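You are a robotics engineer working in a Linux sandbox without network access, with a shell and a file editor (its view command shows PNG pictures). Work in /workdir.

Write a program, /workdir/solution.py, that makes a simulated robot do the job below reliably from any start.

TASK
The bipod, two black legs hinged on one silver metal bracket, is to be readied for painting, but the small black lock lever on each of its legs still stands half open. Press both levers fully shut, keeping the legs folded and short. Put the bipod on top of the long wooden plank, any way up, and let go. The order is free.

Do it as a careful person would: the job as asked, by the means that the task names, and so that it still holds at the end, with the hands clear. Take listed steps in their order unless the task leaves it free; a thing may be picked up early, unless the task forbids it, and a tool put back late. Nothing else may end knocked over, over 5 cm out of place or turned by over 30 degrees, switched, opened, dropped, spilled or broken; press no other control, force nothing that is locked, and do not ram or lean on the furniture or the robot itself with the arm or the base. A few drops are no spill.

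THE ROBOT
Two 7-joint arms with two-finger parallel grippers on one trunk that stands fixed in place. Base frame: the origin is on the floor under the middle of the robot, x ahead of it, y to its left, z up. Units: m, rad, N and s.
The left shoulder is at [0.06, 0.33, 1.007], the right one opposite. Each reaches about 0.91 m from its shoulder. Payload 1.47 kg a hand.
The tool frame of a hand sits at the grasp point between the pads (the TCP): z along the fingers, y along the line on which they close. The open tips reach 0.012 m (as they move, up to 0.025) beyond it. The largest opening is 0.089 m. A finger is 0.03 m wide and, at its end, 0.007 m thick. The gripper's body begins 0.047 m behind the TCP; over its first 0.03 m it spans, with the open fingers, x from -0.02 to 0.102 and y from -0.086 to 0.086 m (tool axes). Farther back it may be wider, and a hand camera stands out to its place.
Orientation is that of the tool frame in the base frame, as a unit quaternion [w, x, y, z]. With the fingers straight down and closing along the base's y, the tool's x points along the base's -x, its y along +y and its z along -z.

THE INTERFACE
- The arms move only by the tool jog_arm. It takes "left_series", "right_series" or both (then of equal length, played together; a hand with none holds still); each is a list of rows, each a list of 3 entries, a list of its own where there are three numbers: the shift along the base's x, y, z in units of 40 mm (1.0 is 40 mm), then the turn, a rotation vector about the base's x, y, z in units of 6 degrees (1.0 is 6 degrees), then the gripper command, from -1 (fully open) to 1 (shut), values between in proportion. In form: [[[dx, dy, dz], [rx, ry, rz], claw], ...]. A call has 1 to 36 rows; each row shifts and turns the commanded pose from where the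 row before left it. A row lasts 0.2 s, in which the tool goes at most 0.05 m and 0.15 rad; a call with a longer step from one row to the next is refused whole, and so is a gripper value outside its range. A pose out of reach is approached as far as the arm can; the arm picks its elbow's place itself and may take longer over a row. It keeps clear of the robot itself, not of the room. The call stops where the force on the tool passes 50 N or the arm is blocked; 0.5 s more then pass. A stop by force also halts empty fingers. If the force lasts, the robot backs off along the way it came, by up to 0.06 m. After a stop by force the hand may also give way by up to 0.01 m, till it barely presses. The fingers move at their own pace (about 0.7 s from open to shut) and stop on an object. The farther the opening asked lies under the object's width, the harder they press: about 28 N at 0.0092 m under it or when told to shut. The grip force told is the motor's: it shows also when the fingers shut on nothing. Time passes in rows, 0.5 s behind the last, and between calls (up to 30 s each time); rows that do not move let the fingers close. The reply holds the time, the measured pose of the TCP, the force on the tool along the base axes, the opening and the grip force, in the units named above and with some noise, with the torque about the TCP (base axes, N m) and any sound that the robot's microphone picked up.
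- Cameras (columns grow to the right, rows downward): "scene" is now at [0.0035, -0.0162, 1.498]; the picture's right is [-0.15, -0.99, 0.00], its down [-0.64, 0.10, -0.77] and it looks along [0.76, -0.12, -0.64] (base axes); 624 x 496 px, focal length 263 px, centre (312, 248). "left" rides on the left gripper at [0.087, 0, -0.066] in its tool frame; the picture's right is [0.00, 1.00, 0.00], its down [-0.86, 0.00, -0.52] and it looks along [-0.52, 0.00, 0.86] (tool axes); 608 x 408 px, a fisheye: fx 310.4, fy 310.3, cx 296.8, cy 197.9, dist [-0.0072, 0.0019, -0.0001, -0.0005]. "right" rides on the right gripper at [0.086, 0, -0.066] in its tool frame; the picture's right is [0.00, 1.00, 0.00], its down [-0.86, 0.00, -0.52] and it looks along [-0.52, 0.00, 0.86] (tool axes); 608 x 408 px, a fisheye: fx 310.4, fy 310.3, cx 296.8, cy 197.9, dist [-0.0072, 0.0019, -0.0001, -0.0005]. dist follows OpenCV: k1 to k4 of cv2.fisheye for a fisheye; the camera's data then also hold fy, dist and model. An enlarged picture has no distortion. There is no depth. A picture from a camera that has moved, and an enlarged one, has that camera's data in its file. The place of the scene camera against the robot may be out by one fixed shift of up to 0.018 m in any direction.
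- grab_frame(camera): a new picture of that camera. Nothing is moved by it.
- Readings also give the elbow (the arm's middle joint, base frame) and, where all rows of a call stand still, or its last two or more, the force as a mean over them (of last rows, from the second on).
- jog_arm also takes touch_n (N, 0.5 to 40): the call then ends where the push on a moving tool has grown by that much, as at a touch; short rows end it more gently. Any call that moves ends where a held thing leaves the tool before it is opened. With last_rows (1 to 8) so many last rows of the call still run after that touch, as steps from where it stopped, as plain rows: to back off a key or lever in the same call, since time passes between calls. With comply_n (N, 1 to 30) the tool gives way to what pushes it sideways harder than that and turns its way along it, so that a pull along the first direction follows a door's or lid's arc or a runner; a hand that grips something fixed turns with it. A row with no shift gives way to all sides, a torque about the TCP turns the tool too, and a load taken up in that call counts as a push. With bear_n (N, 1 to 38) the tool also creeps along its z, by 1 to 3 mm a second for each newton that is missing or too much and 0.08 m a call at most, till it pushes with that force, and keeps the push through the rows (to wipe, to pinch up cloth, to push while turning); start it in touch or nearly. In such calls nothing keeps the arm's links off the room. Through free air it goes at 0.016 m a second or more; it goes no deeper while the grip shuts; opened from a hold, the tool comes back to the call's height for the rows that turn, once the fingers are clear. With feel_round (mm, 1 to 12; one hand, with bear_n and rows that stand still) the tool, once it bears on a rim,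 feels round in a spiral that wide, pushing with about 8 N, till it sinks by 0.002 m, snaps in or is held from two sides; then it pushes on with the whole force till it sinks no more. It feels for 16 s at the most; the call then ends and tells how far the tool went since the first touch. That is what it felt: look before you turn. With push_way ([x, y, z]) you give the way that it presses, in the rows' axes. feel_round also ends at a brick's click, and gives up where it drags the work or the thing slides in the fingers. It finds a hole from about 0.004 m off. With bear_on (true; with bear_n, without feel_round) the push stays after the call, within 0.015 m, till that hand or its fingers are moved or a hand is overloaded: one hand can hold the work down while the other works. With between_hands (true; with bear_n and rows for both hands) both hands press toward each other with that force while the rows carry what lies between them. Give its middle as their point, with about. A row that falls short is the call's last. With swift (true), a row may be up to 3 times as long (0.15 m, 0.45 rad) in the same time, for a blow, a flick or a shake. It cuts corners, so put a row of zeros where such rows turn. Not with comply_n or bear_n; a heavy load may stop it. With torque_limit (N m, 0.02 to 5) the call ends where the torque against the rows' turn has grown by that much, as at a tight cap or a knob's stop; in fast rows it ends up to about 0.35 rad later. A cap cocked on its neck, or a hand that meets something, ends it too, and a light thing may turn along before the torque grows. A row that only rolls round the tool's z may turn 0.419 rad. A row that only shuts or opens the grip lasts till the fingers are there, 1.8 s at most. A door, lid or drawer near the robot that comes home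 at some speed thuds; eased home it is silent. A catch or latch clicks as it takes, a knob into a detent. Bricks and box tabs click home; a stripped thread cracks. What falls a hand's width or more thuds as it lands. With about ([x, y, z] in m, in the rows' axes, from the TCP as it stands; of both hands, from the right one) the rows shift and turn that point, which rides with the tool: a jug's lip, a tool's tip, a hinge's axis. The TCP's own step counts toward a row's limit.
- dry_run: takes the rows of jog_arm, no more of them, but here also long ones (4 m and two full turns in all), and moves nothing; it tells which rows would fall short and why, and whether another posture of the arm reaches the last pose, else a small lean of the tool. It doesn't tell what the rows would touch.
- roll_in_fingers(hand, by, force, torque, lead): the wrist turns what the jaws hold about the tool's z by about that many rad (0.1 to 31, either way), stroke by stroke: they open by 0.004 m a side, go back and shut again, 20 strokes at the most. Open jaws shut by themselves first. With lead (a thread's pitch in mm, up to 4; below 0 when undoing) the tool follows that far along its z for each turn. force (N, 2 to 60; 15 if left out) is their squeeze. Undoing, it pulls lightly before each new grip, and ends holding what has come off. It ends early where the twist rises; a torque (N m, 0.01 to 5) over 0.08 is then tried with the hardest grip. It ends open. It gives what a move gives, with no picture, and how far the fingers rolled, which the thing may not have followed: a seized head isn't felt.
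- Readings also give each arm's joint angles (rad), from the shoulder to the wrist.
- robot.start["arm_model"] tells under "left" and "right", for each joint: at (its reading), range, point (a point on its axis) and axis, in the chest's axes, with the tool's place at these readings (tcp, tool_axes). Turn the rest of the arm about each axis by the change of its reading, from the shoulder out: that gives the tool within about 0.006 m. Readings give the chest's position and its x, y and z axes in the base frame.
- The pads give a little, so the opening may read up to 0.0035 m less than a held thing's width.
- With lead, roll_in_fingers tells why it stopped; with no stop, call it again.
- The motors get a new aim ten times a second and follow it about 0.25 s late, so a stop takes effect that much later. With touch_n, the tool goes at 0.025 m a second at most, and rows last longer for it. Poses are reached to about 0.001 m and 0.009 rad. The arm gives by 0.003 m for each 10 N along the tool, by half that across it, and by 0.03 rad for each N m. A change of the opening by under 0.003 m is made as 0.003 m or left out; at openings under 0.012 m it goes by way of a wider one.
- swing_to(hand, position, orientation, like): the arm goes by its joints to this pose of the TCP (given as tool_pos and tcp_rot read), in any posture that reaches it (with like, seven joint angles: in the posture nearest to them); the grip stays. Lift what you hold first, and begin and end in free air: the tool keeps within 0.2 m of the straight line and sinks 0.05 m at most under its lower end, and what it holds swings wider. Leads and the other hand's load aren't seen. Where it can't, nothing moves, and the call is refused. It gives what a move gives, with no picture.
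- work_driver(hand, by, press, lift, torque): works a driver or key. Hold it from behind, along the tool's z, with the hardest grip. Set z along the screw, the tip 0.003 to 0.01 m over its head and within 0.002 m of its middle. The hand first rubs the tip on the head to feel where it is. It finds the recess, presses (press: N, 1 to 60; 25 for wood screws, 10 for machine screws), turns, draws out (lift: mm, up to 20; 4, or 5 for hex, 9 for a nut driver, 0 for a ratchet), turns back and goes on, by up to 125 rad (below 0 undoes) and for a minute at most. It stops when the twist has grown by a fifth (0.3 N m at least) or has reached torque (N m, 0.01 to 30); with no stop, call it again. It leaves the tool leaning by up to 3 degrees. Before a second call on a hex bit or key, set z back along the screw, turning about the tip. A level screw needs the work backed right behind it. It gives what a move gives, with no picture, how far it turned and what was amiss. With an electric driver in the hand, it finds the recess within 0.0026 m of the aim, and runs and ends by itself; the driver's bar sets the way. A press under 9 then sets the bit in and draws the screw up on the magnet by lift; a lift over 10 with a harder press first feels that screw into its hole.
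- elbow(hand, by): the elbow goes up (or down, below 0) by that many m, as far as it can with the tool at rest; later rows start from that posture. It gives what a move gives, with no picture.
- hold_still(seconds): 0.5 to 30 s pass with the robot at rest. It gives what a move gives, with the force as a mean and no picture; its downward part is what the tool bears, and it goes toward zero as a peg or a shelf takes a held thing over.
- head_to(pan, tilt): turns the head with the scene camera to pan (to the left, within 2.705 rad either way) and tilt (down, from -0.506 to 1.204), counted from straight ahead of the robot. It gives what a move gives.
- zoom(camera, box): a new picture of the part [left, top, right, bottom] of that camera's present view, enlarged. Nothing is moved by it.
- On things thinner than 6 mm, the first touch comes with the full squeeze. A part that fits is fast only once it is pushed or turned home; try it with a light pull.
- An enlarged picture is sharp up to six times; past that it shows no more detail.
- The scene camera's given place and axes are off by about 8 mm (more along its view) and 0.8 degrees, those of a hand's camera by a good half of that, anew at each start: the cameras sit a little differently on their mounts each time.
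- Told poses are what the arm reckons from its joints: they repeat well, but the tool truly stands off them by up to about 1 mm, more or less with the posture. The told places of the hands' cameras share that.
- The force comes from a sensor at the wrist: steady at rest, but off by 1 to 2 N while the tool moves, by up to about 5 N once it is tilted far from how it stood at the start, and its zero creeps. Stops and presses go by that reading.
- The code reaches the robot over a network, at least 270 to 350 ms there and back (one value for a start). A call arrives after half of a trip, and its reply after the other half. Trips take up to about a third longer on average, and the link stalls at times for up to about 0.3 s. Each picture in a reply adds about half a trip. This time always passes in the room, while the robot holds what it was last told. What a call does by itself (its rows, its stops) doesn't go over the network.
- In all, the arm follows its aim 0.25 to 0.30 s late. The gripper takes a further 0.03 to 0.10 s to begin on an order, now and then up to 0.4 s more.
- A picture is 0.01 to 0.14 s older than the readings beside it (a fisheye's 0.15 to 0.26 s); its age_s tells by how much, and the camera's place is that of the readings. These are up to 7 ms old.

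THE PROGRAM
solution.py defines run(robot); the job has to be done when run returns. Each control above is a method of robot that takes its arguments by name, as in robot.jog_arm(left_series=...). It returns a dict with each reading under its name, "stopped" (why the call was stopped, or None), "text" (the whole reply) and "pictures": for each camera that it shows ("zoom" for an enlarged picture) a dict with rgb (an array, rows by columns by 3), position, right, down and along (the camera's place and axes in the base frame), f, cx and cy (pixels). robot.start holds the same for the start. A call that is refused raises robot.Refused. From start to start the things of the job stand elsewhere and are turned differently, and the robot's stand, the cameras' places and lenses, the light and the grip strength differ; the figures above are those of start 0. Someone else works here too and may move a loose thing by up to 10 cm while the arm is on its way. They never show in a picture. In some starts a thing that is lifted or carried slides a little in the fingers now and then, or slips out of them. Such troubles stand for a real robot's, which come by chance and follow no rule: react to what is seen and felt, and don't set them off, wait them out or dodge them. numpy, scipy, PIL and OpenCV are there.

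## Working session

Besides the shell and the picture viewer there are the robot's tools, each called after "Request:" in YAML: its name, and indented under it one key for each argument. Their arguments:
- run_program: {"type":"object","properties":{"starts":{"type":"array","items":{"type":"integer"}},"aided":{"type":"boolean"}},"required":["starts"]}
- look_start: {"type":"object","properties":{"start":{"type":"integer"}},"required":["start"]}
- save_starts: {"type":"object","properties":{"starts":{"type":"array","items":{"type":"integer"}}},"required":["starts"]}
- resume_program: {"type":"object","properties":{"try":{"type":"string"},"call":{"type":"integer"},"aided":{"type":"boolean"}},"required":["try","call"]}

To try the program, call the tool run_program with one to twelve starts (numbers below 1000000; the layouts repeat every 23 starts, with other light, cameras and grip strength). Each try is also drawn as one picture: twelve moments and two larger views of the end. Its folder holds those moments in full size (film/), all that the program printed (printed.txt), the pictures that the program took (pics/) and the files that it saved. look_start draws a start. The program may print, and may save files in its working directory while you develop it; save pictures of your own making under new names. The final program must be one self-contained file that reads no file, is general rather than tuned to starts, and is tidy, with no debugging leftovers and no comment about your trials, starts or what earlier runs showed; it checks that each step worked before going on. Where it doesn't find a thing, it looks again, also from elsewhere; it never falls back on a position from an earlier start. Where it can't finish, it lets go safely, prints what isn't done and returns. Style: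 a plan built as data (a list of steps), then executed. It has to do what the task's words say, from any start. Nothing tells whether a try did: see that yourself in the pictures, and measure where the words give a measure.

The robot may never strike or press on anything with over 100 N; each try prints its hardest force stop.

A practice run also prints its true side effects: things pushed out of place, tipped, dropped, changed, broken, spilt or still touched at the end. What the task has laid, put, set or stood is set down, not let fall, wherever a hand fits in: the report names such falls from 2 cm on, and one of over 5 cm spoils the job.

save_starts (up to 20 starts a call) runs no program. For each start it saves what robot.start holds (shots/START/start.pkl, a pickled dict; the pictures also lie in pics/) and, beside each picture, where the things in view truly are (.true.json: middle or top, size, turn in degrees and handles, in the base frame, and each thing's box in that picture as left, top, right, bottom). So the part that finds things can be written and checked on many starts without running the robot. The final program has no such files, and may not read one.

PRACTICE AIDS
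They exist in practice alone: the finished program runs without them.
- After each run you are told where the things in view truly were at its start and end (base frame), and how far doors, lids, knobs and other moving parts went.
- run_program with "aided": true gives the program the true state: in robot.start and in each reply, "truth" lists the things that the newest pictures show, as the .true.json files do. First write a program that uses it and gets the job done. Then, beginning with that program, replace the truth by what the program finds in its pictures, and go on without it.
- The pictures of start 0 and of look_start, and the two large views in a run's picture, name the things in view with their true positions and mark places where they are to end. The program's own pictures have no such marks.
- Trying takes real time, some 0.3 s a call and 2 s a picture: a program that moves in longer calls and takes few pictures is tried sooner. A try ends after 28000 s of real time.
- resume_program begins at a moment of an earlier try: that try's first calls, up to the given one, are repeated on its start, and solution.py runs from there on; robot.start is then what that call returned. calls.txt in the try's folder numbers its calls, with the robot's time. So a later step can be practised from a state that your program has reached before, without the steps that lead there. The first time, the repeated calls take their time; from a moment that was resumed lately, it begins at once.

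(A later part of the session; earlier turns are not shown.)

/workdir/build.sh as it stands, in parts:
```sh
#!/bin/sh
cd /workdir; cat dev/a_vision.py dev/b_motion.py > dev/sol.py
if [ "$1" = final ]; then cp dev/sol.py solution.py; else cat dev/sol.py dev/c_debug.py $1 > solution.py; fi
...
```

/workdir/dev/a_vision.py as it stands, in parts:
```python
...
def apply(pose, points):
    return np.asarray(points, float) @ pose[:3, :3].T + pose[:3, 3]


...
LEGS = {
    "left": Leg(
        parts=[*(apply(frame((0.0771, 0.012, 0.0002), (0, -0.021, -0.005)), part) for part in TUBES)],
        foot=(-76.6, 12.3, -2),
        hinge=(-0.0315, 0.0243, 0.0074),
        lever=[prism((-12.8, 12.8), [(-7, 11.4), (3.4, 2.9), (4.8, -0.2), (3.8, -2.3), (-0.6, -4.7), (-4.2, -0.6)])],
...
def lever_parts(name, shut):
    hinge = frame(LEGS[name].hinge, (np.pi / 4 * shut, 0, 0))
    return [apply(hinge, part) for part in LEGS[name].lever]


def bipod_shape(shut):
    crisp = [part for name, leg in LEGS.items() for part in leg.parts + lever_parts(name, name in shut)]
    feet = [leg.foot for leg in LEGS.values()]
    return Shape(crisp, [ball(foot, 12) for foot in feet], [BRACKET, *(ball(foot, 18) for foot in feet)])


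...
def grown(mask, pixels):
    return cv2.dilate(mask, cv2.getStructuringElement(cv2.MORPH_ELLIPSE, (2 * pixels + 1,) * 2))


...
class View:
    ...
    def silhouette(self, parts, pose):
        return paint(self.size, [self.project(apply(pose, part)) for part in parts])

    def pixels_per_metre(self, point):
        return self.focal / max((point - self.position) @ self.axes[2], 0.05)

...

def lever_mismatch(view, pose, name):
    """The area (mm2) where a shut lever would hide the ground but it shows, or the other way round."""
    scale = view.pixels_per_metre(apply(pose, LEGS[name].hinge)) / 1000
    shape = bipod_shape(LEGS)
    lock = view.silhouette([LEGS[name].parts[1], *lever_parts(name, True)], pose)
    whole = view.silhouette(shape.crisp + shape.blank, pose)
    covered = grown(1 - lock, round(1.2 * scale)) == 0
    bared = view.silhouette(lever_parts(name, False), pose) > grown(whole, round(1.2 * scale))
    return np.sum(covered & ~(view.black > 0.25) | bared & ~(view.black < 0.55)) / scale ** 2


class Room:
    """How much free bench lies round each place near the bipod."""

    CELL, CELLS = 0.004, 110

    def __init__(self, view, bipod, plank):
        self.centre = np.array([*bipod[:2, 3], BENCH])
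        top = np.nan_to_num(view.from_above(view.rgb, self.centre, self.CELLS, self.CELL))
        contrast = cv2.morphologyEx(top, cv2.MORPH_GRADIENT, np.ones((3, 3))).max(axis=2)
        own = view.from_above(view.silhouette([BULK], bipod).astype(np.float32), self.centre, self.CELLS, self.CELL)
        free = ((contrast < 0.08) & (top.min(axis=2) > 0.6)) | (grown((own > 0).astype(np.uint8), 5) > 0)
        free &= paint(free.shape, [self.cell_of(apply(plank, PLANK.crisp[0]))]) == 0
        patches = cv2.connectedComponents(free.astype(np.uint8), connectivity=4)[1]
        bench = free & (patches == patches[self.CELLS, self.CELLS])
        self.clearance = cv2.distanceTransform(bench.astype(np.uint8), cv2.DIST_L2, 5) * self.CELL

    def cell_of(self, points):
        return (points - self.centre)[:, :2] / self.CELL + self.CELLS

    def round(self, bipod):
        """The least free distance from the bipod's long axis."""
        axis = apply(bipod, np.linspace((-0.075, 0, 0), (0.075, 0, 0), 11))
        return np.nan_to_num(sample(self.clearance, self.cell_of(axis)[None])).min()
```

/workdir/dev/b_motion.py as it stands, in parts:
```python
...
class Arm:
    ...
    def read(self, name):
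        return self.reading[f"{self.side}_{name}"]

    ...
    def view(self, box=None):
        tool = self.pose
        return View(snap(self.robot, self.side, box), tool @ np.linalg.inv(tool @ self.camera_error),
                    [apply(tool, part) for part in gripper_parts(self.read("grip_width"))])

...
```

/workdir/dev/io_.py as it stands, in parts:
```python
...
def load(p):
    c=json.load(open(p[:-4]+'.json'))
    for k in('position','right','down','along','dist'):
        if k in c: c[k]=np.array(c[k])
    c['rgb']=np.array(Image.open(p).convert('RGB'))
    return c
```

```bash
cd /workdir && sed -n 421,1100p dev/b_motion.py; echo ------; cat dev/c_debug.py
```

```text
        leads = self.leads("bipod", "black", bipod_shape(self.shut), BENCH + underside(0))
        self.bipod = self.track_down("bipod", leads, lambda arm, near: self.sight_bipod(arm, near)[0], 0.23)
        self.turn_head(*HEAD_POSES[0])

    def shut_lever(self, name):
        press = self.pressing()
        arm = press.arm
        self.bring(arm, press.viewpoint(self.bipod, name))
        self.confirm_bipod(arm)
        pose = press.pose(self.bipod, name)
        arm.aim_fingers(0)
        arm.move(backed_off(raised(pose, 0.018)))
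        if arm.feel(raised(pose, 0.018), stride=0.005):
            raise Setback("the fingers met something over the lever")
        arm.clicked = False
        arm.feel(pose)
        arm.move(raised(pose, 0.018))
        arm.travel(press.viewpoint(self.bipod, name))
        view = self.confirm_bipod(arm)
        shut, still_open = (lever_evidence(view, self.bipod, name, state) for state in (True, False))
        if shut - still_open < (0 if arm.clicked else 0.4):
            raise Setback(f"the {name} lever still stands open")
        self.shut.add(name)

    def pick_up(self, grasp, height):
        """Takes the bipod and lifts it clear of this height; returns its pose against the hand."""
        arm = grasp.arm
        self.bring(arm, backed_off(grasp.pose(self.bipod)))
        self.confirm_bipod(arm)
        pose = grasp.pose(self.bipod)
        arm.aim_fingers(grasp.hold.opening)
        arm.move(backed_off(pose))
        arm.feel(pose, stride=0.004)
        if apart(arm.pose, pose) > 0.005:
            raise Setback("the fingers met something on their way to the bipod")
        arm.loaded = True
        arm.grip(0)
        arm.check_load()
        self.carry(arm, raised(pose, max(height - lowest_point(self.bipod), 0) + LIFT))
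        return np.linalg.inv(pose) @ self.bipod

    def carry(self, arm, pose):
        arm.move(pose, stride=0.02)
        arm.check_load()

    def let_go(self, arm, in_hand):
        self.last_seen["bipod"] = (arm.pose @ in_hand)[:3, 3]
        arm.set_down()
        self.bipod = None

    def shift_bipod(self):
        """Puts the bipod where the rest of the job is in easy reach."""
        middle = self.bipod[:3, 3]
        arm = self.look_down_on(middle - 0.12 * level_way(np.arctan2(middle[1], middle[0])), 0.42)
        room = Room(arm.view(), self.bipod, self.plank) if arm else None
        plan = room and plan_shift(self.arms, self.bipod, self.plank, room, self.open_levers())
        if not plan:
            raise Setback("there is no way to bring the bipod to a better place")
        grasp, goal = plan
        in_hand = np.linalg.inv(grasp.pose(self.bipod)) @ self.bipod
        way = between(grasp.pose(self.bipod), grasp.pose(goal), 12)
        free = min(room.round(pose @ in_hand) for pose in way) > 0.03 and lowest_point(self.bipod) < BENCH + 0.01
        height = BENCH if free else PLANK_TOP
        in_hand = self.pick_up(grasp, height)
        self.carry(grasp.arm, raised(grasp.pose(goal), height - BENCH + LIFT))
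        self.let_go(grasp.arm, in_hand)

    def lay_on_plank(self):
        grasp, goal = self.laying()
        in_hand = self.pick_up(grasp, PLANK_TOP)
        for _ in range(3):
            self.carry(grasp.arm, raised(grasp.pose(goal), LIFT))
            self.plank = self.plank_under(grasp.arm, grasp.arm.pose @ in_hand)
            self.last_seen["plank"] = self.plank[:3, 3]
            if lies_on(goal, self.plank):
                break
            plan = plan_laying([grasp], self.bipod, self.plank)
            if plan is None:
                self.carry(grasp.arm, raised(grasp.pose(self.bipod), PLANK_SIZE[2] + LIFT))
                break
            goal = plan[1]
        self.let_go(grasp.arm, in_hand)
        self.plank = None

    def withdraw(self):
        for arm in self.arms:
            arm.park()

    def recover(self):
        """Sets down what a hand may hold, and doubts where the things are."""
        self.plank = self.bipod = None
        for arm in self.arms:
            if arm.loaded:
                self.last_seen["bipod"] = np.array([*arm.pose[:2, 3], BENCH])
                arm.set_down()


# ---------------------------------------------------------------- the plan

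Step = namedtuple("Step", "goal done action setbacks")
PLAN = [
    Step("gauge the hand cameras", Job.cameras_gauged, Job.gauge_cameras, 2),
    Step("find the plank", Job.plank_found, Job.find_plank, 2),
    Step("find the bipod", Job.bipod_found, Job.find_bipod, 2),
    Step("bring the levers within reach", Job.levers_in_reach, Job.shift_bipod, 5),
    *(Step(f"shut the {name} lever", partial(Job.lever_shut, name=name), partial(Job.shut_lever, name=name), 5)
      for name in LEVERS),
    Step("bring the bipod within reach of the plank", Job.plank_in_reach, Job.shift_bipod, 5),
    Step("lay the bipod on the plank", Job.bipod_on_plank, Job.lay_on_plank, 6),
    Step("take the hands away", Job.hands_clear, Job.withdraw, 3),
]
MOST_ROUNDS = 70


def attempt(robot, action):
    """Runs an action; tells whether it went as meant."""
    try:
        action()
    except (Setback, robot.Refused) as trouble:
        print(f"Setback: {trouble}")
        return False
    return True


def run(robot):
    """Always works on the first step whose goal does not hold, till none is left."""
    job, setbacks = Job(robot), Counter()
    for _ in range(MOST_ROUNDS):
        step = next((step for step in PLAN if not step.done(job)), None)
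        if step is None:
            print("Done: both levers are shut and the bipod lies on the plank.")
            return
        if setbacks[step.goal] >= step.setbacks:
            break
        print(f"Step: {step.goal}")
        if not attempt(robot, partial(step.action, job)):
            setbacks[step.goal] += 1
            attempt(robot, job.recover)
    attempt(robot, job.recover)
    attempt(robot, job.withdraw)
    print("Not done: " + "; ".join(later.goal for later in PLAN[PLAN.index(step):-1]))
------


# ======== development only
_truth = {}
def _note(r):
    t = r.get('truth') if isinstance(r, dict) else None
    if isinstance(t, dict): t = t.get('things', t)
    for a in t or []: _truth[a['name']] = a
def _fmt(p):
    return '(%.3f %.3f %.3f yaw %.0f roll %.0f pitch %.0f)' % (*p[:3, 3], np.degrees(heading(p)), np.degrees(roll_of(p)), np.degrees(np.arcsin(p[2, 0])))
def _tfmt(p):
    return '(%.3f %.3f %.3f yaw %.0f lean %.0f)' % (*p[:3, 3], *np.degrees(tool_angles(p)))
def _state():
    return ' '.join('%s=%s' % (''.join(w[0] for w in k.split()), v.get('now')) for k, v in sorted(_truth.items()) if 'now' in v)
_snap = snap
def snap(robot, camera, box=None):
    r = robot.grab_frame(camera=camera) if box is None else robot.zoom(camera=camera, box=box)
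    _note(r); return r['pictures'][camera if box is None else 'zoom']
_jog = Arm.jog
def jog(self, rows, **o):
    r = _jog(self, rows, **o)
    extra = [l[:160] for l in self.reading['text'].split('\n') if 'hear' in l or 'reach' in l]
    print('    t%.0f %s %d rows -> %s w %.4f F %s q %s %s %s' % (self.reading['time'], self.side[0], len(rows), _tfmt(self.pose), self.read('grip_width'), self.read('contact_force'), np.round(self.read('joint angles'), 1).tolist(), (self.reading['stopped'] or '')[:90], extra or ''))
    return r
Arm.jog = jog
_ff = fit_fingers
def fit_fingers(v, t):
    r = _ff(v, t); print('  fingers %.2f' % r.support, ((apply(r.pose, CAMERA) - CAMERA) * 1000).round(1)); return r
_rk = ranked
def ranked(f):
    r = _rk(f)
    if len(r) != 9: print('   fits', [round(x.support, 2) for x in r[:6]], _fmt(r[0].pose))
    return r
_sb = Job.sight_bipod
def sight_bipod(self, arm, near):
    p, v = _sb(self, arm, near)
    if p is not None and 'bipod' in _truth:
        b = _truth['bipod']; P = lying(b['centre'], np.radians(b['yaw'])) @ frame((-0.073, 0, -0.005))
        print('  bipod err', (apply(np.linalg.inv(P) @ p, (0.073, 0, 0)) * 1000 - (73, 0, 0)).round(1), '%.1f' % np.degrees(wrap(heading(p) - heading(P))), 'tilt', b.get('tilt'), _state())
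    if p is not None:
        print('  evidence', {n: [round(lever_evidence(v, p, n, s), 2) for s in (True, False)] for n in LEVERS})
    return p, v
Job.sight_bipod = sight_bipod
_fp = Job.find_plank
def find_plank(self):
    _fp(self); print('  plank', _fmt(self.plank), _truth.get('length of timber', {}).get('centre'), _truth.get('length of timber', {}).get('yaw'), 'head fix', (apply(self.head_error, self.plank[:3, 3]) - self.plank[:3, 3]).round(3))
_pu = Job.plank_under
def plank_under(self, arm, held):
    p = _pu(self, arm, held); print('  plank under', _fmt(p), _truth.get('length of timber', {}).get('centre'), _truth.get('length of timber', {}).get('yaw'), _state()); return p
Job.plank_under = plank_under
_pk = Job.pick_up
def pick_up(self, grasp, height):
    print('  grasp', grasp.arm.side, HOLDS.index(grasp.hold), round(np.degrees(grasp.turn)), round(np.degrees(grasp.lean)), 'height', height); return _pk(self, grasp, height)
Job.pick_up = pick_up
PLAN[1] = PLAN[1]._replace(action=find_plank)
```

```bash
cd /workdir && ls dev runs && cat dev/t_lev2.py && cat dev/t_plan.py && cat dev/io_.py && cat dev/t_ov.py
```

```text
dev:
a_vision.py
b_motion.py
ba.py
c_debug.py
e1.py
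e2.py
e3.py
e4.py
ffit.py
ffit2.py
fing.py
he11.npy
io_.py
k1.py
lib.py
loc.py
mfit.npy
mfit.py
sect.py
sol.py
t_cal.py
t_lev.py
t_lev2.py
t_lin.py
t_near.py
t_ov.py
t_plan.py
t_reach.py
t_tell.py
t_tell2.py
vis.py

runs:
002_start0
003_start11
004_start11
005_start11
006_start0
import sys; sys.path.insert(0,'/workdir/dev'); sys.path.insert(0,'/workdir')
from a_vision import *; from io_ import *
B=lying([0.734,0.314,0.8],np.radians(42))@frame((-0.073,0,0.015))
he=np.load('dev/he11.npy'); ims=[]
def mask(view,pose,name):
    scale = view.pixels_per_metre(apply(pose, LEGS[name].hinge)) / 1000
    lock = view.silhouette([LEGS[name].parts[1], *lever_parts(name, True)], pose)
    covered = grown(1 - lock, round(1.2 * scale)) == 0
    return covered,covered & ~(view.black > 0.25)
for p,shut in (('005_start11/pics/044',1),('005_start11/pics/049',1),('005_start11/pics/026',0),('003_start11/pics/029',0),('003_start11/pics/016',0),('003_start11/pics/013',0)):
    c=load(f'runs/{p}_zoom.png'); v=View(c); A=v.axes.T; v.position=v.position+A@he[:3]; v.axes=(A@Rotation.from_rotvec(he[3:6]).as_matrix()).T
    f=fit_bipod(v,bipod_shape(LEGS if shut else ()),B,True); g=fit_leg(v,f.pose,'left'); cov,bad=mask(v,g.pose,'left')
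    im=c['rgb'].copy(); im2=im.copy(); im2[cov]=im2[cov]//2+[0,60,0]; im2[bad]=(255,0,0)
    q=v.project(apply(g.pose,(-0.033,0.018,0.01))); s=v.pixels_per_metre(B[:3,3])*0.024
    M=np.array([[150/s,0,150-q[0]*150/s],[0,150/s,150-q[1]*150/s]])
    ims.append(np.vstack([cv2.warpAffine(i,M,(300,300),flags=cv2.INTER_NEAREST) for i in(im,im2)]))
Image.fromarray(np.hstack(ims)).save('pics/a.png')
import sys,time,pickle; sys.path.insert(0,'/workdir/dev'); sys.path.insert(0,'/workdir')
from sol import *; from summ import things
class R: pass
for n in range(12):
    r=R(); r.start=pickle.load(open(f'shots/{n}/start.pkl','rb')); T=things(n); j=Job(r)
    b=T['bipod']; B=lying([*b['centre'][:2],0.8],np.radians(b['yaw']))@frame((-0.073,0,0.015))
    t=T['length of timber']; P=lying([*t['centre'][:2],0.838],np.radians(t['yaw']))
    j.bipod,j.plank=B,P
    d=lambda g:(g.arm.side[0],HOLDS.index(g.hold),round(np.degrees(g.turn)),round(np.degrees(g.lean)))
    t0=time.time(); pr=[plan_press(j.arms,B,P,k) for k in LEVERS]; L=j.laying()
    print(n,[p and (p.arm.side[0],round(np.degrees(p.turn)),round(np.degrees(p.lean))) for p in pr],'lay',L and (d(L[0]),apply(np.linalg.inv(P),L[1][:3,3]).round(3)),'%.2f'%(time.time()-t0),end=' ')
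    if not all(pr) or not L:
        class Rm:
            def round(s,g):
                q=apply(np.linalg.inv(P)@g,np.linspace((-0.075,0,0),(0.075,0,0),11)); return min(np.linalg.norm(np.maximum(np.abs(q[:,:2])-PLANK_SIZE[:2]/2,0),axis=1).min()-0.01,apply(g,BULK)[:,0].min()-0.42)
        t0=time.time(); s=plan_shift(j.arms,B,P,Rm(),list(LEVERS) if not all(pr) else [])
        print('shift',s and (d(s[0]),(s[1]-B)[:2,3].round(3),round(np.degrees(wrap(heading(s[1])-heading(B))))),'%.2f'%(time.time()-t0),end='')
        if s: j.bipod=s[1]; L=j.laying(); print(' then',d(L[0]),apply(np.linalg.inv(P),L[1][:3,3]).round(3),end='')
    print()
    v=View(r.start['pictures']['scene']); t0=time.time()
    f=spot_plank(v,WORK_AREA,0.5); g=spot_bipod(v,bipod_shape(()),WORK_AREA,0.5,ROLLS[:1])
    print('     scene',[(round(x.support,2),round(apart(x.pose,P),3)) for x in f],[(round(x.support,2),round(apart(x.pose,B),3)) for x in g],'%.1fs'%(time.time()-t0))
import json,glob,numpy as np
from PIL import Image
def load(p):
    c=json.load(open(p[:-4]+'.json'))
    for k in('position','right','down','along','dist'):
        if k in c: c[k]=np.array(c[k])
    c['rgb']=np.array(Image.open(p).convert('RGB'))
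    return c
import sys,time,pickle; sys.path.insert(0,'/workdir/dev'); sys.path.insert(0,'/workdir')
from a_vision import *; from io_ import *; from summ import things
from lib import quat_to_mat
np.set_printoptions(precision=2,suppress=True,linewidth=170)
ims=[]
def draw(v,shape,poses,scale=3,pad=25):
    im=cv2.resize(np.nan_to_num(v.rgb*220,nan=60).clip(0,255).astype(np.uint8),None,fx=scale,fy=scale,interpolation=cv2.INTER_CUBIC)
    allp=[]
    for P,c in zip(poses,[(255,0,0),(0,200,0),(0,0,255)]):
        pts,_=outline(v,shape,P,spacing=3); px=(v.project(apply(P,pts))+0.5)*scale-0.5; allp.append(px)
        for q in px: cv2.circle(im,tuple(np.round(q*16).astype(int)),16,c,-1,cv2.LINE_AA,4)
    a=np.vstack(allp); lo=np.maximum(a.min(0).astype(int)-pad,0); hi=a.max(0).astype(int)+pad
    return im[lo[1]:hi[1],lo[0]:hi[0]]
def tile(ims,cols,size=(800,500)):
    out=[]
    for im in ims:
        s=min(size[0]/im.shape[1],size[1]/im.shape[0]); im=cv2.resize(im,None,fx=s,fy=s,interpolation=cv2.INTER_AREA if s<1 else cv2.INTER_CUBIC)
        c=np.zeros((size[1],size[0],3),np.uint8); c[:min(im.shape[0],size[1]),:min(im.shape[1],size[0])]=im[:size[1],:size[0]]; out.append(c)
    while len(out)%cols: out.append(out[0]*0)
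    return np.vstack([np.hstack(out[i:i+cols]) for i in range(0,len(out),cols)])
if __name__=='__main__':
  for n in (0,6,7):
    s=pickle.load(open(f'shots/{n}/start.pkl','rb')); T=things(n)
    print(T['length of timber'],T['bipod'])
    for h in('left','right'):
        tool=np.eye(4); tool[:3,:3]=quat_to_mat(s[h+'_tcp_rot']); tool[:3,3]=s[h+'_tool_pos']
        v=View(s['pictures'][h]); off,sc=finger_offset(v,tool)
        v=View(s['pictures'][h],tool@np.linalg.inv(off)@np.linalg.inv(tool),[apply(tool,p) for p in gripper_parts(WIDE_OPEN)])
        if h=='left':
            b=T['bipod']; P=lying([*b['centre'][:2],0.8],np.radians(b['yaw']))@frame((-0.073,0,0.015))
            ims.append(draw(v,bipod_shape(()),[P],6))
        else:
            b=T['length of timber']; P=lying([*b['centre'][:2],0.838],np.radians(b['yaw']))
            ims.append(draw(v,PLANK,[P]))
  Image.fromarray(tile(ims,2)).save('pics/a.png')
```

```bash
cd /workdir && sed -e 's/ds=.* lbj=[^ ]*//' -e 's/sps=.*//' runs/006_start0/printed.txt | cut -c1-220; cat shots/0/pics/*scene.true.json 2>/dev/null | head -c 3000; ls shots/0 shots/0/pics
```

```text
Step: gauge the hand cameras
    t1 l 1 rows -> (0.372 0.275 1.078 yaw -180 lean 0) w 0.0888 F [-0.1, -0.1, 0.0] q [1.1, -0.8, -0.6, 2.2, -0.4, 1.6, -2.5]  
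  fingers 0.99 [ 4.9  3.9 -3.1]
    t6 r 1 rows -> (0.385 -0.070 1.101 yaw 180 lean 0) w 0.0888 F [-0.1, 0.1, 0.0] q [0.7, -0.2, 0.0, 1.9, 0.0, 1.5, -2.5]  
  fingers 0.99 [ 0.2 -4.8 -1.6]
Step: find the plank
    t18 r 18 rows -> (0.628 -0.157 1.158 yaw 17 lean 20) w 0.0888 F [0.2, -0.2, 0.2] q [0.1, 0.2, 0.2, 1.4, -0.0, 1.2, 0.0]  
   fits [1.0, 1.0, 0.74, 0.74] (0.581 -0.166 0.838 yaw 114 roll 0 pitch 0)
  plank (0.581 -0.166 0.838 yaw 114 roll 0 pitch 0) [0.582, -0.166, 0.819] -67.0 head fix [-0.02  -0.     0.013]
Step: find the bipod
    t27 l 17 rows -> (0.679 0.268 0.949 yaw -5 lean 20) w 0.0888 F [-0.1, -0.3, -0.2] q [0.1, 0.3, 0.1, 1.8, -0.0, 0.7, 0.0]  
   fits [0.91, 0.51, 0.38, 0.37, 0.32, 0.29] (0.696 0.263 0.815 yaw 25 roll -0 pitch 0)
   fits [0.95, 0.53, 0.45, 0.43, 0.43, 0.29] (0.696 0.263 0.815 yaw 25 roll -0 pitch 0)
  bipod err [2.5 2.6 0.1] -0.0 tilt 0 fwotbb=-0.0 gps=-0.0 gsp=-0.0 lbj=10.1 lbl=-0.1 lilt=-0.0 llll=45.0 lsf=-7.7 lb=-0.0 rbj=-0.6 rbl=-0.1 rilt=-0.0 rlll=45.0 rsf=26.5 
  evidence {'left': [0.0, 1.0], 'right': [0.03, 1.0]}
Step: shut the left lever
    t31 l 8 rows -> (0.693 0.214 0.926 yaw 25 lean -0) w 0.0888 F [-0.1, 0.0, -0.2] q [0.2, 0.7, -0.0, 1.2, 0.0, 1.3, 0.6]  
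   fits [0.95, 0.36, 0.33, 0.33, 0.27, 0.23] (0.696 0.264 0.815 yaw 25 roll -0 pitch -0)
   fits [0.96, 0.44, 0.38, 0.35, 0.33, 0.25] (0.695 0.263 0.815 yaw 25 roll -0 pitch -0)
  bipod err [ 2.1  3.3 -0. ] 0.1 tilt 0 fwotbb=-0.0 gps=-0.0 gsp=-0.0 lbj=10.1 lbl=-0.1 lilt=-0.0 llll=45.0 lsf=-7.7 lb=-0.0 rbj=-0.6 rbl=-0.1 rilt=-0.0 rlll=45.0 rsf=26.5 
  evidence {'left': [0.0, 1.0], 'right': [0.0, 0.0]}
    t34 l 4 rows -> (0.668 0.268 0.939 yaw 25 lean 0) w 0.0000 F [-0.2, -0.1, -0.3] q [0.1, 0.5, -0.0, 1.4, 0.0, 1.2, 0.5]  
    t38 l 15 rows -> (0.668 0.268 0.868 yaw 25 lean -0) w 0.0000 F [-0.2, 0.0, 0.1] q [0.1, 0.6, -0.0, 1.5, 0.0, 1.0, 0.5]  
    t41 l 12 rows -> (0.668 0.268 0.852 yaw 25 lean 0) w 0.0000 F [0.2, 0.1, 0.5] q [0.1, 0.6, -0.0, 1.6, 0.0, 1.0, 0.5]  ['heard: click']
    t43 l 2 rows -> (0.668 0.269 0.868 yaw 25 lean 0) w 0.0000 F [0.0, 0.1, -0.1] q [0.1, 0.6, -0.0, 1.6, 0.0, 1.0, 0.5]  
    t44 l 4 rows -> (0.668 0.268 0.938 yaw 25 lean -0) w 0.0000 F [-0.1, -0.2, 0.1] q [0.1, 0.5, -0.0, 1.4, 0.0, 1.2, 0.5]  
    t46 l 4 rows -> (0.693 0.215 0.925 yaw 25 lean -0) w 0.0888 F [-0.2, 0.1, 0.0] q [0.2, 0.6, -0.0, 1.3, 0.0, 1.2, 0.6]  
   fits [0.93, 0.55, 0.41, 0.37, 0.3, 0.06] (0.696 0.264 0.815 yaw 25 roll -0 pitch -0)
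   fits [0.93, 0.51, 0.44, 0.34, 0.32, 0.07] (0.696 0.263 0.815 yaw 25 roll -0 pitch -0)
  bipod err [2.3 2.4 0. ] 0.0 tilt 0 fwotbb=-0.0 gps=-0.0 gsp=-0.0 lbj=10.1 lbl=-0.1 lilt=-0.0 llll=-0.0 lsf=-9.2 lb=-0.0 rbj=-0.6 rbl=-0.1 rilt=-0.0 rlll=45.0 rsf=26.3 
  evidence {'left': [0.0, 0.0], 'right': [0.0, 0.0]}
Step: shut the right lever
    t49 l 4 rows -> (0.658 0.283 0.925 yaw 25 lean 0) w 0.0888 F [-0.1, -0.1, -0.2] q [0.1, 0.5, -0.0, 1.5, 0.0, 1.1, 0.5]  
   fits [0.97, 0.61, 0.35, 0.35, 0.34, 0.26] (0.696 0.263 0.815 yaw 25 roll 0 pitch 0)
   fits [0.99, 0.54, 0.44, 0.35, 0.33, 0.31] (0.696 0.263 0.815 yaw 25 roll 0 pitch 0)
  bipod err [2.5 2.  0.2] -0.2 tilt 0 fwotbb=-0.0 gps=-0.0 gsp=-0.0 lbj=10.1 lbl=-0.1 lilt=-0.0 llll=-0.0 lsf=-9.2 lb=-0.0 rbj=-0.6 rbl=-0.1 rilt=-0.0 rlll=45.0 rsf=26.3 
  evidence {'left': [0.0, 0.0], 'right': [0.05, 1.0]}
    t52 l 4 rows -> (0.683 0.228 0.940 yaw 25 lean 0) w 0.0000 F [0.0, 0.4, 0.2] q [0.2, 0.6, -0.0, 1.3, 0.0, 1.2, 0.6]  
    t56 l 15 rows -> (0.683 0.229 0.870 yaw 24 lean 0) w 0.0000 F [0.0, 0.0, 0.2] q [0.2, 0.6, -0.0, 1.4, 0.0, 1.1, 0.6]  
    t60 l 13 rows -> (0.684 0.229 0.854 yaw 25 lean -0) w 0.0000 F [0.3, -0.6, 1.4] q [0.2, 0.7, -0.0, 1.4, 0.0, 1.0, 0.6] stopped in row 13 (left hand): the force on the tool changed by as much as was asked; the  ['hear
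    t61 l 2 rows -> (0.682 0.230 0.870 yaw 25 lean 0) w 0.0000 F [0.1, 0.0, 0.2] q [0.2, 0.6, -0.0, 1.4, 0.0, 1.1, 0.6]  
    t63 l 4 rows -> (0.681 0.229 0.940 yaw 24 lean 0) w 0.0000 F [0.0, -0.1, 0.1] q [0.2, 0.6, -0.0, 1.3, 0.0, 1.2, 0.6]  
    t65 l 4 rows -> (0.657 0.284 0.925 yaw 25 lean -0) w 0.0888 F [0.1, -0.1, 0.2] q [0.1, 0.5, -0.0, 1.5, 0.0, 1.1, 0.5]  
   fits [0.9, 0.42, 0.35, 0.35, 0.29, 0.28] (0.696 0.264 0.815 yaw 25 roll 0 pitch 0)
   fits [0.9, 0.5, 0.38, 0.35, 0.33, 0.29] (0.696 0.264 0.815 yaw 25 roll 0 pitch 0)
  bipod err [2.8 2.7 0.2] -0.3 tilt 0 fwotbb=-0.0 gps=-0.0 gsp=-0.0 lbj=10.1 lbl=-0.1 lilt=-0.0 llll=-0.0 lsf=-9.3 lb=-0.0 rbj=-0.4 rbl=-0.1 rilt=-0.0 rlll=-0.0 rsf=25.3 
  evidence {'left': [0.0, 0.0], 'right': [1.0, 0.0]}
Step: lay the bipod on the plank
  grasp left 0 0 15 height 0.8380000000000001
    t68 l 4 rows -> (0.686 0.259 0.925 yaw 25 lean 15) w 0.0888 F [0.0, -0.1, 0.4] q [0.2, 0.4, -0.1, 1.7, -0.1, 0.8, 0.7]  
   fits [0.9, 0.45, 0.38, 0.35, 0.3, 0.29] (0.696 0.264 0.815 yaw 25 roll 0 pitch -0)
   fits [0.88, 0.53, 0.42, 0.35, 0.31, 0.3] (0.696 0.264 0.815 yaw 25 roll 0 pitch -0)
  bipod err [2.5 2.7 0. ] -0.1 tilt 0 fwotbb=-0.0 gps=-0.0 gsp=-0.0 lbj=10.1 lbl=-0.1 lilt=-0.0 llll=-0.0 lsf=-9.3 lb=-0.0 rbj=-0.4 rbl=-0.1 rilt=-0.0 rlll=-0.0 rsf=25.3 
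  evidence {'left': [1.0, 0.0], 'right': [0.88, 0.0]}
    t71 l 2 rows -> (0.685 0.258 0.924 yaw 25 lean 15) w 0.0561 F [0.1, -0.1, 0.3] q [0.2, 0.4, -0.1, 1.7, -0.1, 0.8, 0.7]  
    t76 l 24 rows -> (0.706 0.270 0.834 yaw 25 lean 15) w 0.0561 F [0.0, -0.3, 0.5] q [0.2, 0.6, -0.1, 1.7, -0.2, 0.7, 0.7]  
    t78 l 1 rows -> (0.706 0.271 0.835 yaw 25 lean 15) w 0.0370 F [-0.2, 0.2, 3.1] q [0.2, 0.6, -0.1, 1.7, -0.2, 0.7, 0.7]  
    t79 l 4 rows -> (0.707 0.269 0.878 yaw 25 lean 15) w 0.0370 F [-0.2, 0.0, -0.8] q [0.2, 0.5, -0.1, 1.6, -0.1, 0.8, 0.7]  
    t85 l 25 rows -> (0.587 -0.177 0.881 yaw -66 lean 15) w 0.0370 F [-0.2, 0.2, -0.6] q [0.5, 0.9, 0.4, 1.1, -0.2, 0.9, -0.3]  
   fits [1.0, 1.0, 0.72, 0.72] (0.582 -0.165 0.838 yaw 114 roll 0 pitch -0)
  plank under (0.582 -0.165 0.838 yaw 114 roll 0 pitch -0) [0.582, -0.166, 0.819] -67.0  lbl=-3.0 lilt=0.0 llll=-0.0 lsf=-9.8 lb=-0.0 rbj=11.1 rbl=-3.0 rilt=0.0 rlll=-0.0 rsf=17.3 
    t89 l 37 rows -> (0.587 -0.177 0.873 yaw -66 lean 15) w 0.0370 F [0.4, -0.6, 1.0] q [0.5, 0.9, 0.4, 1.1, -0.2, 0.9, -0.3] stopped in row 9 (left hand): the force on the tool changed by as much as was asked; the c 
    t90 l 1 rows -> (0.587 -0.177 0.873 yaw -66 lean 15) w 0.0571 F [0.0, -0.1, 0.3] q [0.5, 0.9, 0.4, 1.1, -0.2, 0.9, -0.3]  
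    t92 l 4 rows -> (0.579 -0.160 0.944 yaw -66 lean 15) w 0.0571 F [0.0, -0.1, 0.2] q [0.5, 0.7, 0.4, 1.2, -0.2, 1.0, -0.3]  
Step: find the plank
    t94 l 6 rows -> (0.507 -0.091 1.049 yaw -66 lean 15) w 0.0888 F [0.1, -0.1, 0.5] q [0.3, 0.3, 0.5, 1.5, -0.0, 1.1, -0.4]  
    t101 r 18 rows -> (0.605 -0.157 1.158 yaw 18 lean 20) w 0.0888 F [-0.1, -0.2, -0.3] q [0.1, 0.1, 0.2, 1.5, -0.0, 1.2, 0.0]  
   fits [1.0, 1.0, 0.71, 0.71] (0.581 -0.166 0.838 yaw 114 roll 0 pitch 0)
  plank (0.581 -0.166 0.838 yaw 114 roll 0 pitch 0) [0.582, -0.166, 0.819] -67.0 head fix [-0.02  -0.001  0.013]
Step: find the bipod
    t105 r 7 rows -> (0.568 -0.171 0.998 yaw 18 lean 20) w 0.0888 F [0.2, -0.4, -0.1] q [0.1, -0.0, 0.2, 2.1, 0.0, 0.7, -0.0]  
   fits [0.58, 0.44, 0.36, 0.31, 0.23, 0.12] (0.581 -0.166 0.853 yaw -68 roll 0 pitch 0)
   fits [0.68, 0.65, 0.49, 0.45, 0.29, 0.26] (0.581 -0.167 0.853 yaw -68 roll 0 pitch 0)
   fits [0.82, 0.81, 0.7, 0.68, 0.63, 0.58] (0.580 -0.166 0.849 yaw -67 roll 8 pitch 2)
   fits [0.93, 0.93, 0.75, 0.72, 0.7, 0.69] (0.580 -0.167 0.849 yaw -67 roll 7 pitch 3)
  bipod err [-0.8 -1.4 -0.8] 0.1 tilt 2  lbl=-3.0 lilt=-0.0 llll=-0.0 lsf=-15.2 lb=-0.0 rbj=11.2 rbl=-3.0 rilt=-0.0 rlll=-0.0 rsf=17.4 
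  evidence {'left': [0.0, 0.0], 'right': [1.0, 0.0]}
Step: take the hands away
    t110 r 5 rows -> (0.472 -0.201 1.050 yaw 18 lean 20) w 0.0888 F [0.4, 0.2, -0.4] q [0.1, -0.4, 0.2, 2.3, 0.1, 0.9, -0.1]  
Done: both levers are shut and the bipod lies on the plank.
{"time_s": 0.0, "things": [{"name": "left leg lock lever", "centre": [0.657, 0.269, 0.825], "handles": [[0.658, 0.264, 0.833]], "moves": "turns", "axis": [-0.91, -0.41, -0.02], "pivot": [0.656, 0.27, 0.823], "now": 45.0, "shut_open": [0.0, 80.0]}, {"name": "right leg lock lever", "centre": [0.67, 0.23, 0.833], "handles": [[0.672, 0.224, 0.834]], "moves": "turns", "axis": [-0.9, -0.44, 0.01], "pivot": [0.667, 0.235, 0.83], "now": 45.0, "shut_open": [0.0, 80.0]}, {"name": "bipod", "centre": [0.761, 0.29, 0.82], "size": [0.056, 0.053, 0.04], "yaw": 25.0, "tilt": 0, "foot_top_z": [0.8, 0.84], "box": [190, 255, 208, 273]}, {"name": "length of timber", "centre": [0.582, -0.166, 0.819], "size": [0.38, 0.089, 0.038], "yaw": -67.0, "tilt": 0, "foot_top_z": [0.8, 0.838], "box": [273, 256, 380, 324]}, {"name": "left swivel foot", "centre": [0.62, 0.24, 0.813], "moves": "turns", "axis": [0.56, -0.83, 0.0], "pivot": [0.623, 0.242, 0.813], "now": -7.7, "shut_open": [-32.0, 32.0], "box": [205, 289, 214, 297]}, {"name": "right swivel foot", "centre": [0.628, 0.212, 0.815], "moves": "turns", "axis": [0.43, -0.9, 0.0], "pivot": [0.631, 0.214, 0.817], "now": 26.5, "shut_open": [-32.0, 32.0], "box": [214, 286, 222, 293]}, {"name": "left inner leg tube", "centre": [0.688, 0.271, 0.814], "handles": [[0.64, 0.25, 0.813]], "moves": "slides", "axis": [-0.91, -0.41, -0.02], "now": -0.0, "shut_open": [0.0, 0.085]}, {"name": "right inner leg tube", "centre": [0.694, 0.245, 0.816], "handles": [[0.648, 0.222, 0.817]], "moves": "slides", "axis":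 [-0.9, -0.44, 0.01], "now": -0.0, "shut_open": [0.0, 0.085]}, {"name": "left bipod leg", "centre": [0.695, 0.274, 0.814], "handles": [[0.709, 0.281, 0.814]], "moves": "turns", "axis": [-0.41, 0.88, -0.26], "pivot": [0.76, 0.303, 0.815], "now": -0.1, "shut_open": [0.0, 90.0], "box": [195, 263, 209, 289]}, {"name": "right bipod leg", "centre": [0.702, 0.249, 0.817], "handles": [[0.716, 0.255, 0.816]], "moves": "turns", "axis": [-0.4, 0.88, 0.26], "pivot": [0.765, 0.279, 0.815], "now": -0.1, "shut_open": [0.0, 90.0], "box": [201, 261, 217, 286]}]}shots/0:
pics
start.pkl

shots/0/pics:
000_left.json
000_left.png
000_left.true.json
000_right.json
000_right.png
000_right.true.json
000_scene.json
000_scene.png
000_scene.true.json
```

```bash
cd /workdir && ls runs/006_start0; python3 - <<'E'
import json,glob
names={}
for f in glob.glob('runs/006_start0/pics/*.true.json')+glob.glob('shots/*/pics/*.true.json'):
    for t in json.load(open(f))['things']:
        names.setdefault(t['name'],[]).append(t.get('now'))
for k,v in names.items(): print(k,len(v),sorted(set(x for x in v if x is not None))[:12])
E
grep -o 'bipod err.*' runs/006_start0/printed.txt | head -1; grep -o 'bipod err.*' runs/006_start0/printed.txt | tail -1
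```

```text
calls.txt
film
film.png
pics
printed.txt
solution.py
bipod 36 []
length of timber 36 []
spare rubber foot 24 []
left swivel foot 24 [-7.7]
left bipod leg 24 [-0.1]
right swivel foot 24 [26.5]
marker pen 6 []
right bipod leg 30 [-0.1]
left leg lock lever 33 [45.0]
right leg lock lever 33 [45.0]
left inner leg tube 18 [-0.0]
right inner leg tube 21 [-0.0]
bipod err [2.5 2.6 0.1] -0.0 tilt 0 fwotbb=-0.0 gps=-0.0 gsp=-0.0 lbj=10.1 lbl=-0.1 lilt=-0.0 llll=45.0 lsf=-7.7 lb=-0.0 rbj=-0.6 rbl=-0.1 rilt=-0.0 rlll=45.0 rsf=26.5 sps=1620.0 ssp=0.0063 vsb=0.0
bipod err [-0.8 -1.4 -0.8] 0.1 tilt 2 ds=0.0 dt=-0.0 fwotbb=-0.0 gps=-0.0 gsp=-0.0 lbj=-3.3 lbl=-3.0 lilt=-0.0 llll=-0.0 lsf=-15.2 lb=-0.0 rbj=11.2 rbl=-3.0 rilt=-0.0 rlll=-0.0 rsf=17.4 sps=1620.0 ssp=0.0063 vsb=0.0
```

View /workdir/pics/a.png

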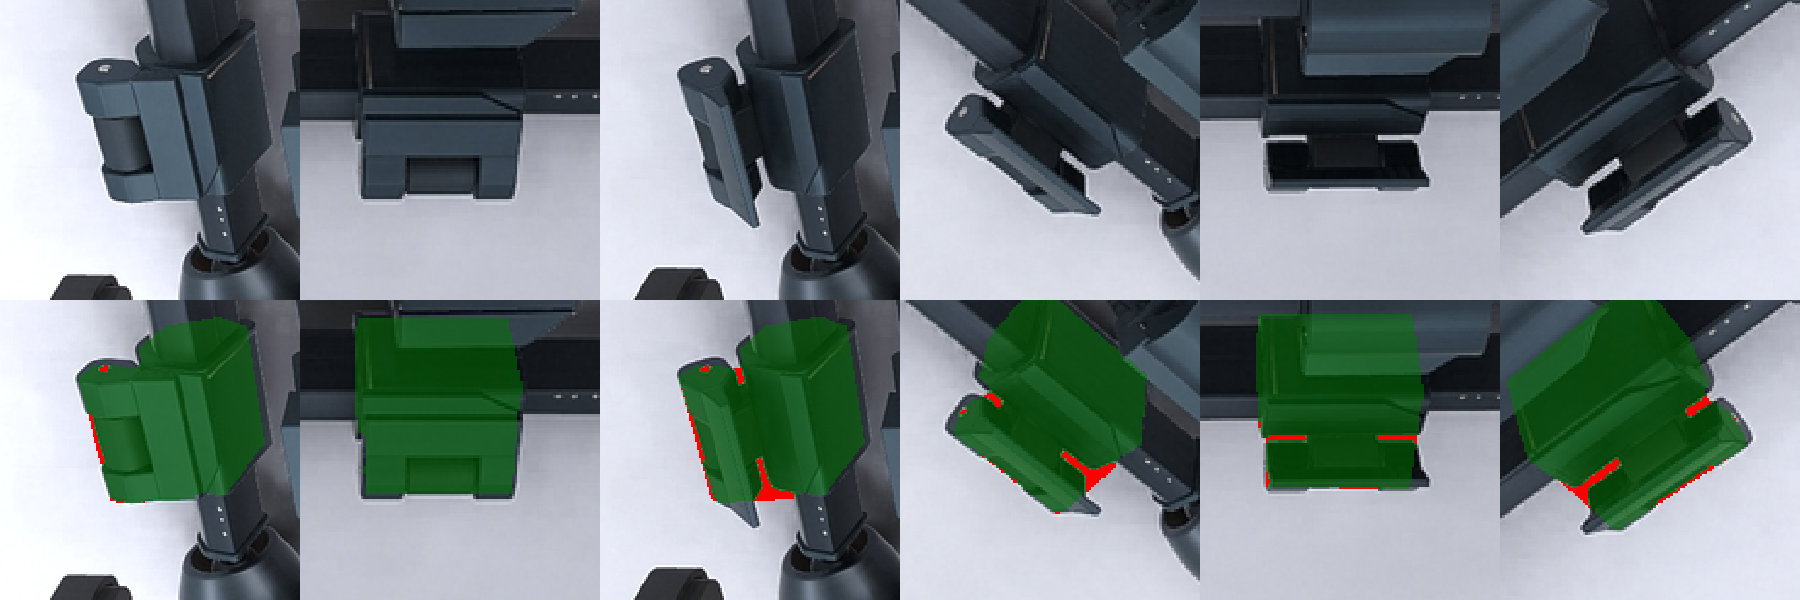

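```bash
cd /workdir && cat dev/t_lev.py
```

```text
import sys; sys.path.insert(0,'/workdir/dev'); sys.path.insert(0,'/workdir')
from a_vision import *; from io_ import *
np.set_printoptions(precision=1,suppress=True,linewidth=170)
B=lying([0.734,0.314,0.8],np.radians(42))@frame((-0.073,0,0.015))
he=np.load('dev/he11.npy')
Z3=sorted(glob.glob('runs/003_start11/pics/*zoom.png'))[1:]; Z5=sorted(glob.glob('runs/005_start11/pics/*zoom.png'))
def test(v,B,shut,tag):
    f=fit_bipod(v,bipod_shape(LEGS if shut else ()),B,True); out=[]
    for n in LEGS:
        g=fit_leg(v,f.pose,n); out.append('%s %.2f %s mis %5.1f'%(n,g.support,(apply(np.linalg.inv(B)@g.pose,LEGS[n].press)-LEGS[n].press)[:2]*1000,lever_mismatch(v,g.pose,n)))
    d=apply(np.linalg.inv(B),v.position)-(-0.033,0.0,0.01)
    print(tag,'shut' if shut else 'open','x%3.0f y%3.0f'%tuple(np.degrees(np.arctan2(d[:2],d[2]))),'%.1f px/mm'%(v.pixels_per_metre(B[:3,3])/1000),'%.2f'%f.support,*out,sep=' | ')
for p,shut in [(p,0) for p in Z3+Z5[3:7]]+[(p,1) for p in Z5[7:16]]:
    v=View(load(p)); A=v.axes.T; v.position=v.position+A@he[:3]; v.axes=(A@Rotation.from_rotvec(he[3:6]).as_matrix()).T
    test(v,B,shut,p[7:8]+p[-12:-9])
for k,shut,B,e in (('026',0,lying((0.696,0.263,0.815),np.radians(25)),(4.9,3.9,-3.1)),('037',1,0,0),('041',0,0,0),('051',1,0,0),('055',1,0,0),('079',1,lying((0.581,-0.167,0.853),np.radians(-67)),(0.2,-4.8,-1.6))):
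    if e: B0,e0=B,np.array(e)/1000
    v=View(load(f'runs/006_start0/pics/{k}_zoom.png')); r,d,a=v.axes; R=np.array([-0.856*d-0.517*a,r,-0.517*d+0.856*a]).T; v.position=v.position-R@e0
    test(v,B0,shut,k)
```

```bash
cd /workdir && python3 - <<'E'
p='dev/a_vision.py'; s=open(p).read()
old=s[s.index('def lever_mismatch'):s.index('class Room:')]
new='''def lever_mismatch(view, pose, name):
    """The area (mm2) where a shut lever would hide the ground but it shows, or the other way round."""
    scale = view.pixels_per_metre(apply(pose, LEGS[name].hinge)) / 1000
    shape, margin = bipod_shape(LEGS), round(1.2 * scale)
    collar = view.silhouette(LEGS[name].parts[1:2], pose)
    lock = collar | view.silhouette(lever_parts(name, True), pose)
    whole = view.silhouette(shape.crisp + shape.blank, pose)
    covered = grown(collar, round(4 * scale)) > grown(1 - lock, margin)
    bared = view.silhouette(lever_parts(name, False), pose) > grown(whole, margin)
    return np.sum(covered & ~(view.black > 0.25) | bared & ~(view.black < 0.55)) / scale ** 2


'''
s=s.replace(old,new); open(p,'w').write(s)
E
python3 dev/t_lev.py
```

```text
3009 | open | x-41 y  0 | 3.8 px/mm | 0.84 | left 0.46 [ 1.2 -0.4] mis   6.2 | right 0.99 [ 2.2 -0.8] mis  16.3
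3013 | open | x-24 y-32 | 2.6 px/mm | 0.98 | left 0.95 [ 1.4 -0.3] mis  19.0 | right 0.90 [ 2.6 -0.7] mis   0.1
3016 | open | x 11 y-42 | 2.6 px/mm | 0.91 | left 0.97 [ 1.8 -0.4] mis  11.4 | right 0.87 [ 1.8 -0.7] mis   0.0
3023 | open | x  9 y-11 | 2.6 px/mm | 0.94 | left 0.96 [1.3 0. ] mis   1.8 | right 0.54 [ 0.8 -0.5] mis   0.0
3029 | open | x 32 y-24 | 2.6 px/mm | 0.98 | left 0.91 [ 0.4 -0. ] mis  22.2 | right 0.96 [ 1.5 -0.3] mis   0.0
3035 | open | x  9 y -0 | 2.6 px/mm | 0.78 | left 0.58 [ 0.3 -0. ] mis   0.0 | right 0.86 [ 1.1 -0.5] mis   2.9
3039 | open | x 30 y -1 | 2.6 px/mm | 0.93 | left 0.71 [0.8 0.9] mis   1.9 | right 0.78 [ 1.9 -1. ] mis   6.2
3042 | open | x 32 y 24 | 2.6 px/mm | 0.98 | left 0.89 [1.2 0.3] mis   0.4 | right 0.94 [ 1.5 -0.3] mis  76.8
3046 | open | x 10 y 22 | 2.6 px/mm | 0.97 | left 0.91 [1.3 0.2] mis   0.1 | right 0.98 [ 1.9 -0.5] mis  80.4
3049 | open | x 12 y 42 | 2.6 px/mm | 0.92 | left 0.60 [-0.5 -0.5] mis   0.0 | right 0.97 [ 1.9 -0.5] mis  94.5
3053 | open | x 21 y 67 | 2.4 px/mm | 1.00 | left 0.96 [ 0.5 -1.1] mis   0.0 | right 0.95 [ 0.7 -0.6] mis  43.2
3059 | open | x-23 y 33 | 2.6 px/mm | 0.97 | left 0.75 [1.3 0.1] mis   0.0 | right 0.97 [ 2.1 -0.6] mis  90.3
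5019 | open | x  6 y  5 | 2.4 px/mm | 0.97 | left 0.90 [1.  0.7] mis   0.0 | right 0.97 [ 1.6 -0.1] mis  21.1
5022 | open | x 35 y -1 | 3.2 px/mm | 0.94 | left 0.67 [-0.4  0.3] mis   0.9 | right 0.72 [ 0.2 -0.3] mis   9.5
5024 | open | x 35 y 17 | 3.2 px/mm | 0.98 | left 0.83 [-0.2  2.4] mis   0.0 | right 0.64 [0.6 1.6] mis  71.4
5026 | open | x 35 y-18 | 3.2 px/mm | 0.97 | left 0.80 [-0.7 -1.1] mis  20.2 | right 0.93 [-0.1 -1.5] mis   0.0
5039 | shut | x 35 y -1 | 3.2 px/mm | 0.95 | left 0.57 [0.4 1.1] mis   0.3 | right 0.73 [1.1 0.6] mis   0.0
5042 | shut | x 35 y 17 | 3.2 px/mm | 0.99 | left 0.84 [0.6 3.1] mis   0.2 | right 0.64 [1.4 2.3] mis   0.2
5044 | shut | x 35 y-19 | 3.2 px/mm | 0.96 | left 0.78 [ 0.  -0.5] mis   0.0 | right 0.93 [ 0.5 -0.7] mis   0.0
5046 | shut | x  9 y -0 | 2.3 px/mm | 0.97 | left 0.83 [1.8 0.4] mis   0.0 | right 0.94 [ 2.  -0.3] mis   0.3
5049 | shut | x 10 y-32 | 2.3 px/mm | 0.97 | left 0.97 [1.7 0.1] mis   0.0 | right 0.77 [2.5 0.1] mis   0.2
5052 | shut | x  8 y -0 | 2.3 px/mm | 0.97 | left 0.94 [1.7 0.6] mis   0.0 | right 0.95 [1.8 0. ] mis   0.2
5055 | shut | x 11 y 32 | 2.3 px/mm | 0.97 | left 0.86 [2.2 0.9] mis   0.0 | right 0.97 [2.5 0.3] mis   0.4
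5058 | shut | x 23 y-15 | 2.3 px/mm | 0.97 | left 0.97 [1.6 0.7] mis   0.0 | right 0.93 [2.1 0.3] mis   1.2
5060 | shut | x 23 y 15 | 2.3 px/mm | 1.00 | left 0.94 [1.6 1.2] mis   0.0 | right 0.94 [2.2 0.4] mis   0.0
026 | open | x 29 y-14 | 1.9 px/mm | 0.94 | left 0.95 [ 1.7 -0. ] mis   9.8 | right 0.95 [ 2.  -1.1] mis   3.9
037 | shut | x 30 y-13 | 1.9 px/mm | 0.95 | left 0.99 [2.2 0.1] mis   0.0 | right 0.95 [ 2.5 -0.9] mis   4.2
041 | open | x 29 y 13 | 1.8 px/mm | 0.96 | left 0.98 [2.6 0.9] mis   0.6 | right 1.00 [ 2.4 -0.6] mis  83.6
051 | shut | x 29 y 13 | 1.9 px/mm | 0.96 | left 0.97 [2.8 1.6] mis   0.6 | right 1.00 [2.7 0.2] mis   0.0
055 | shut | x 25 y  2 | 2.2 px/mm | 0.92 | left 0.89 [2.7 1.3] mis   0.0 | right 0.96 [ 2.5 -0.3] mis   0.0
079 | shut | x 11 y 11 | 2.4 px/mm | 1.00 | left 0.91 [ 0.2 -1. ] mis   0.0 | right 0.98 [1.3 0. ] mis   0.0
```

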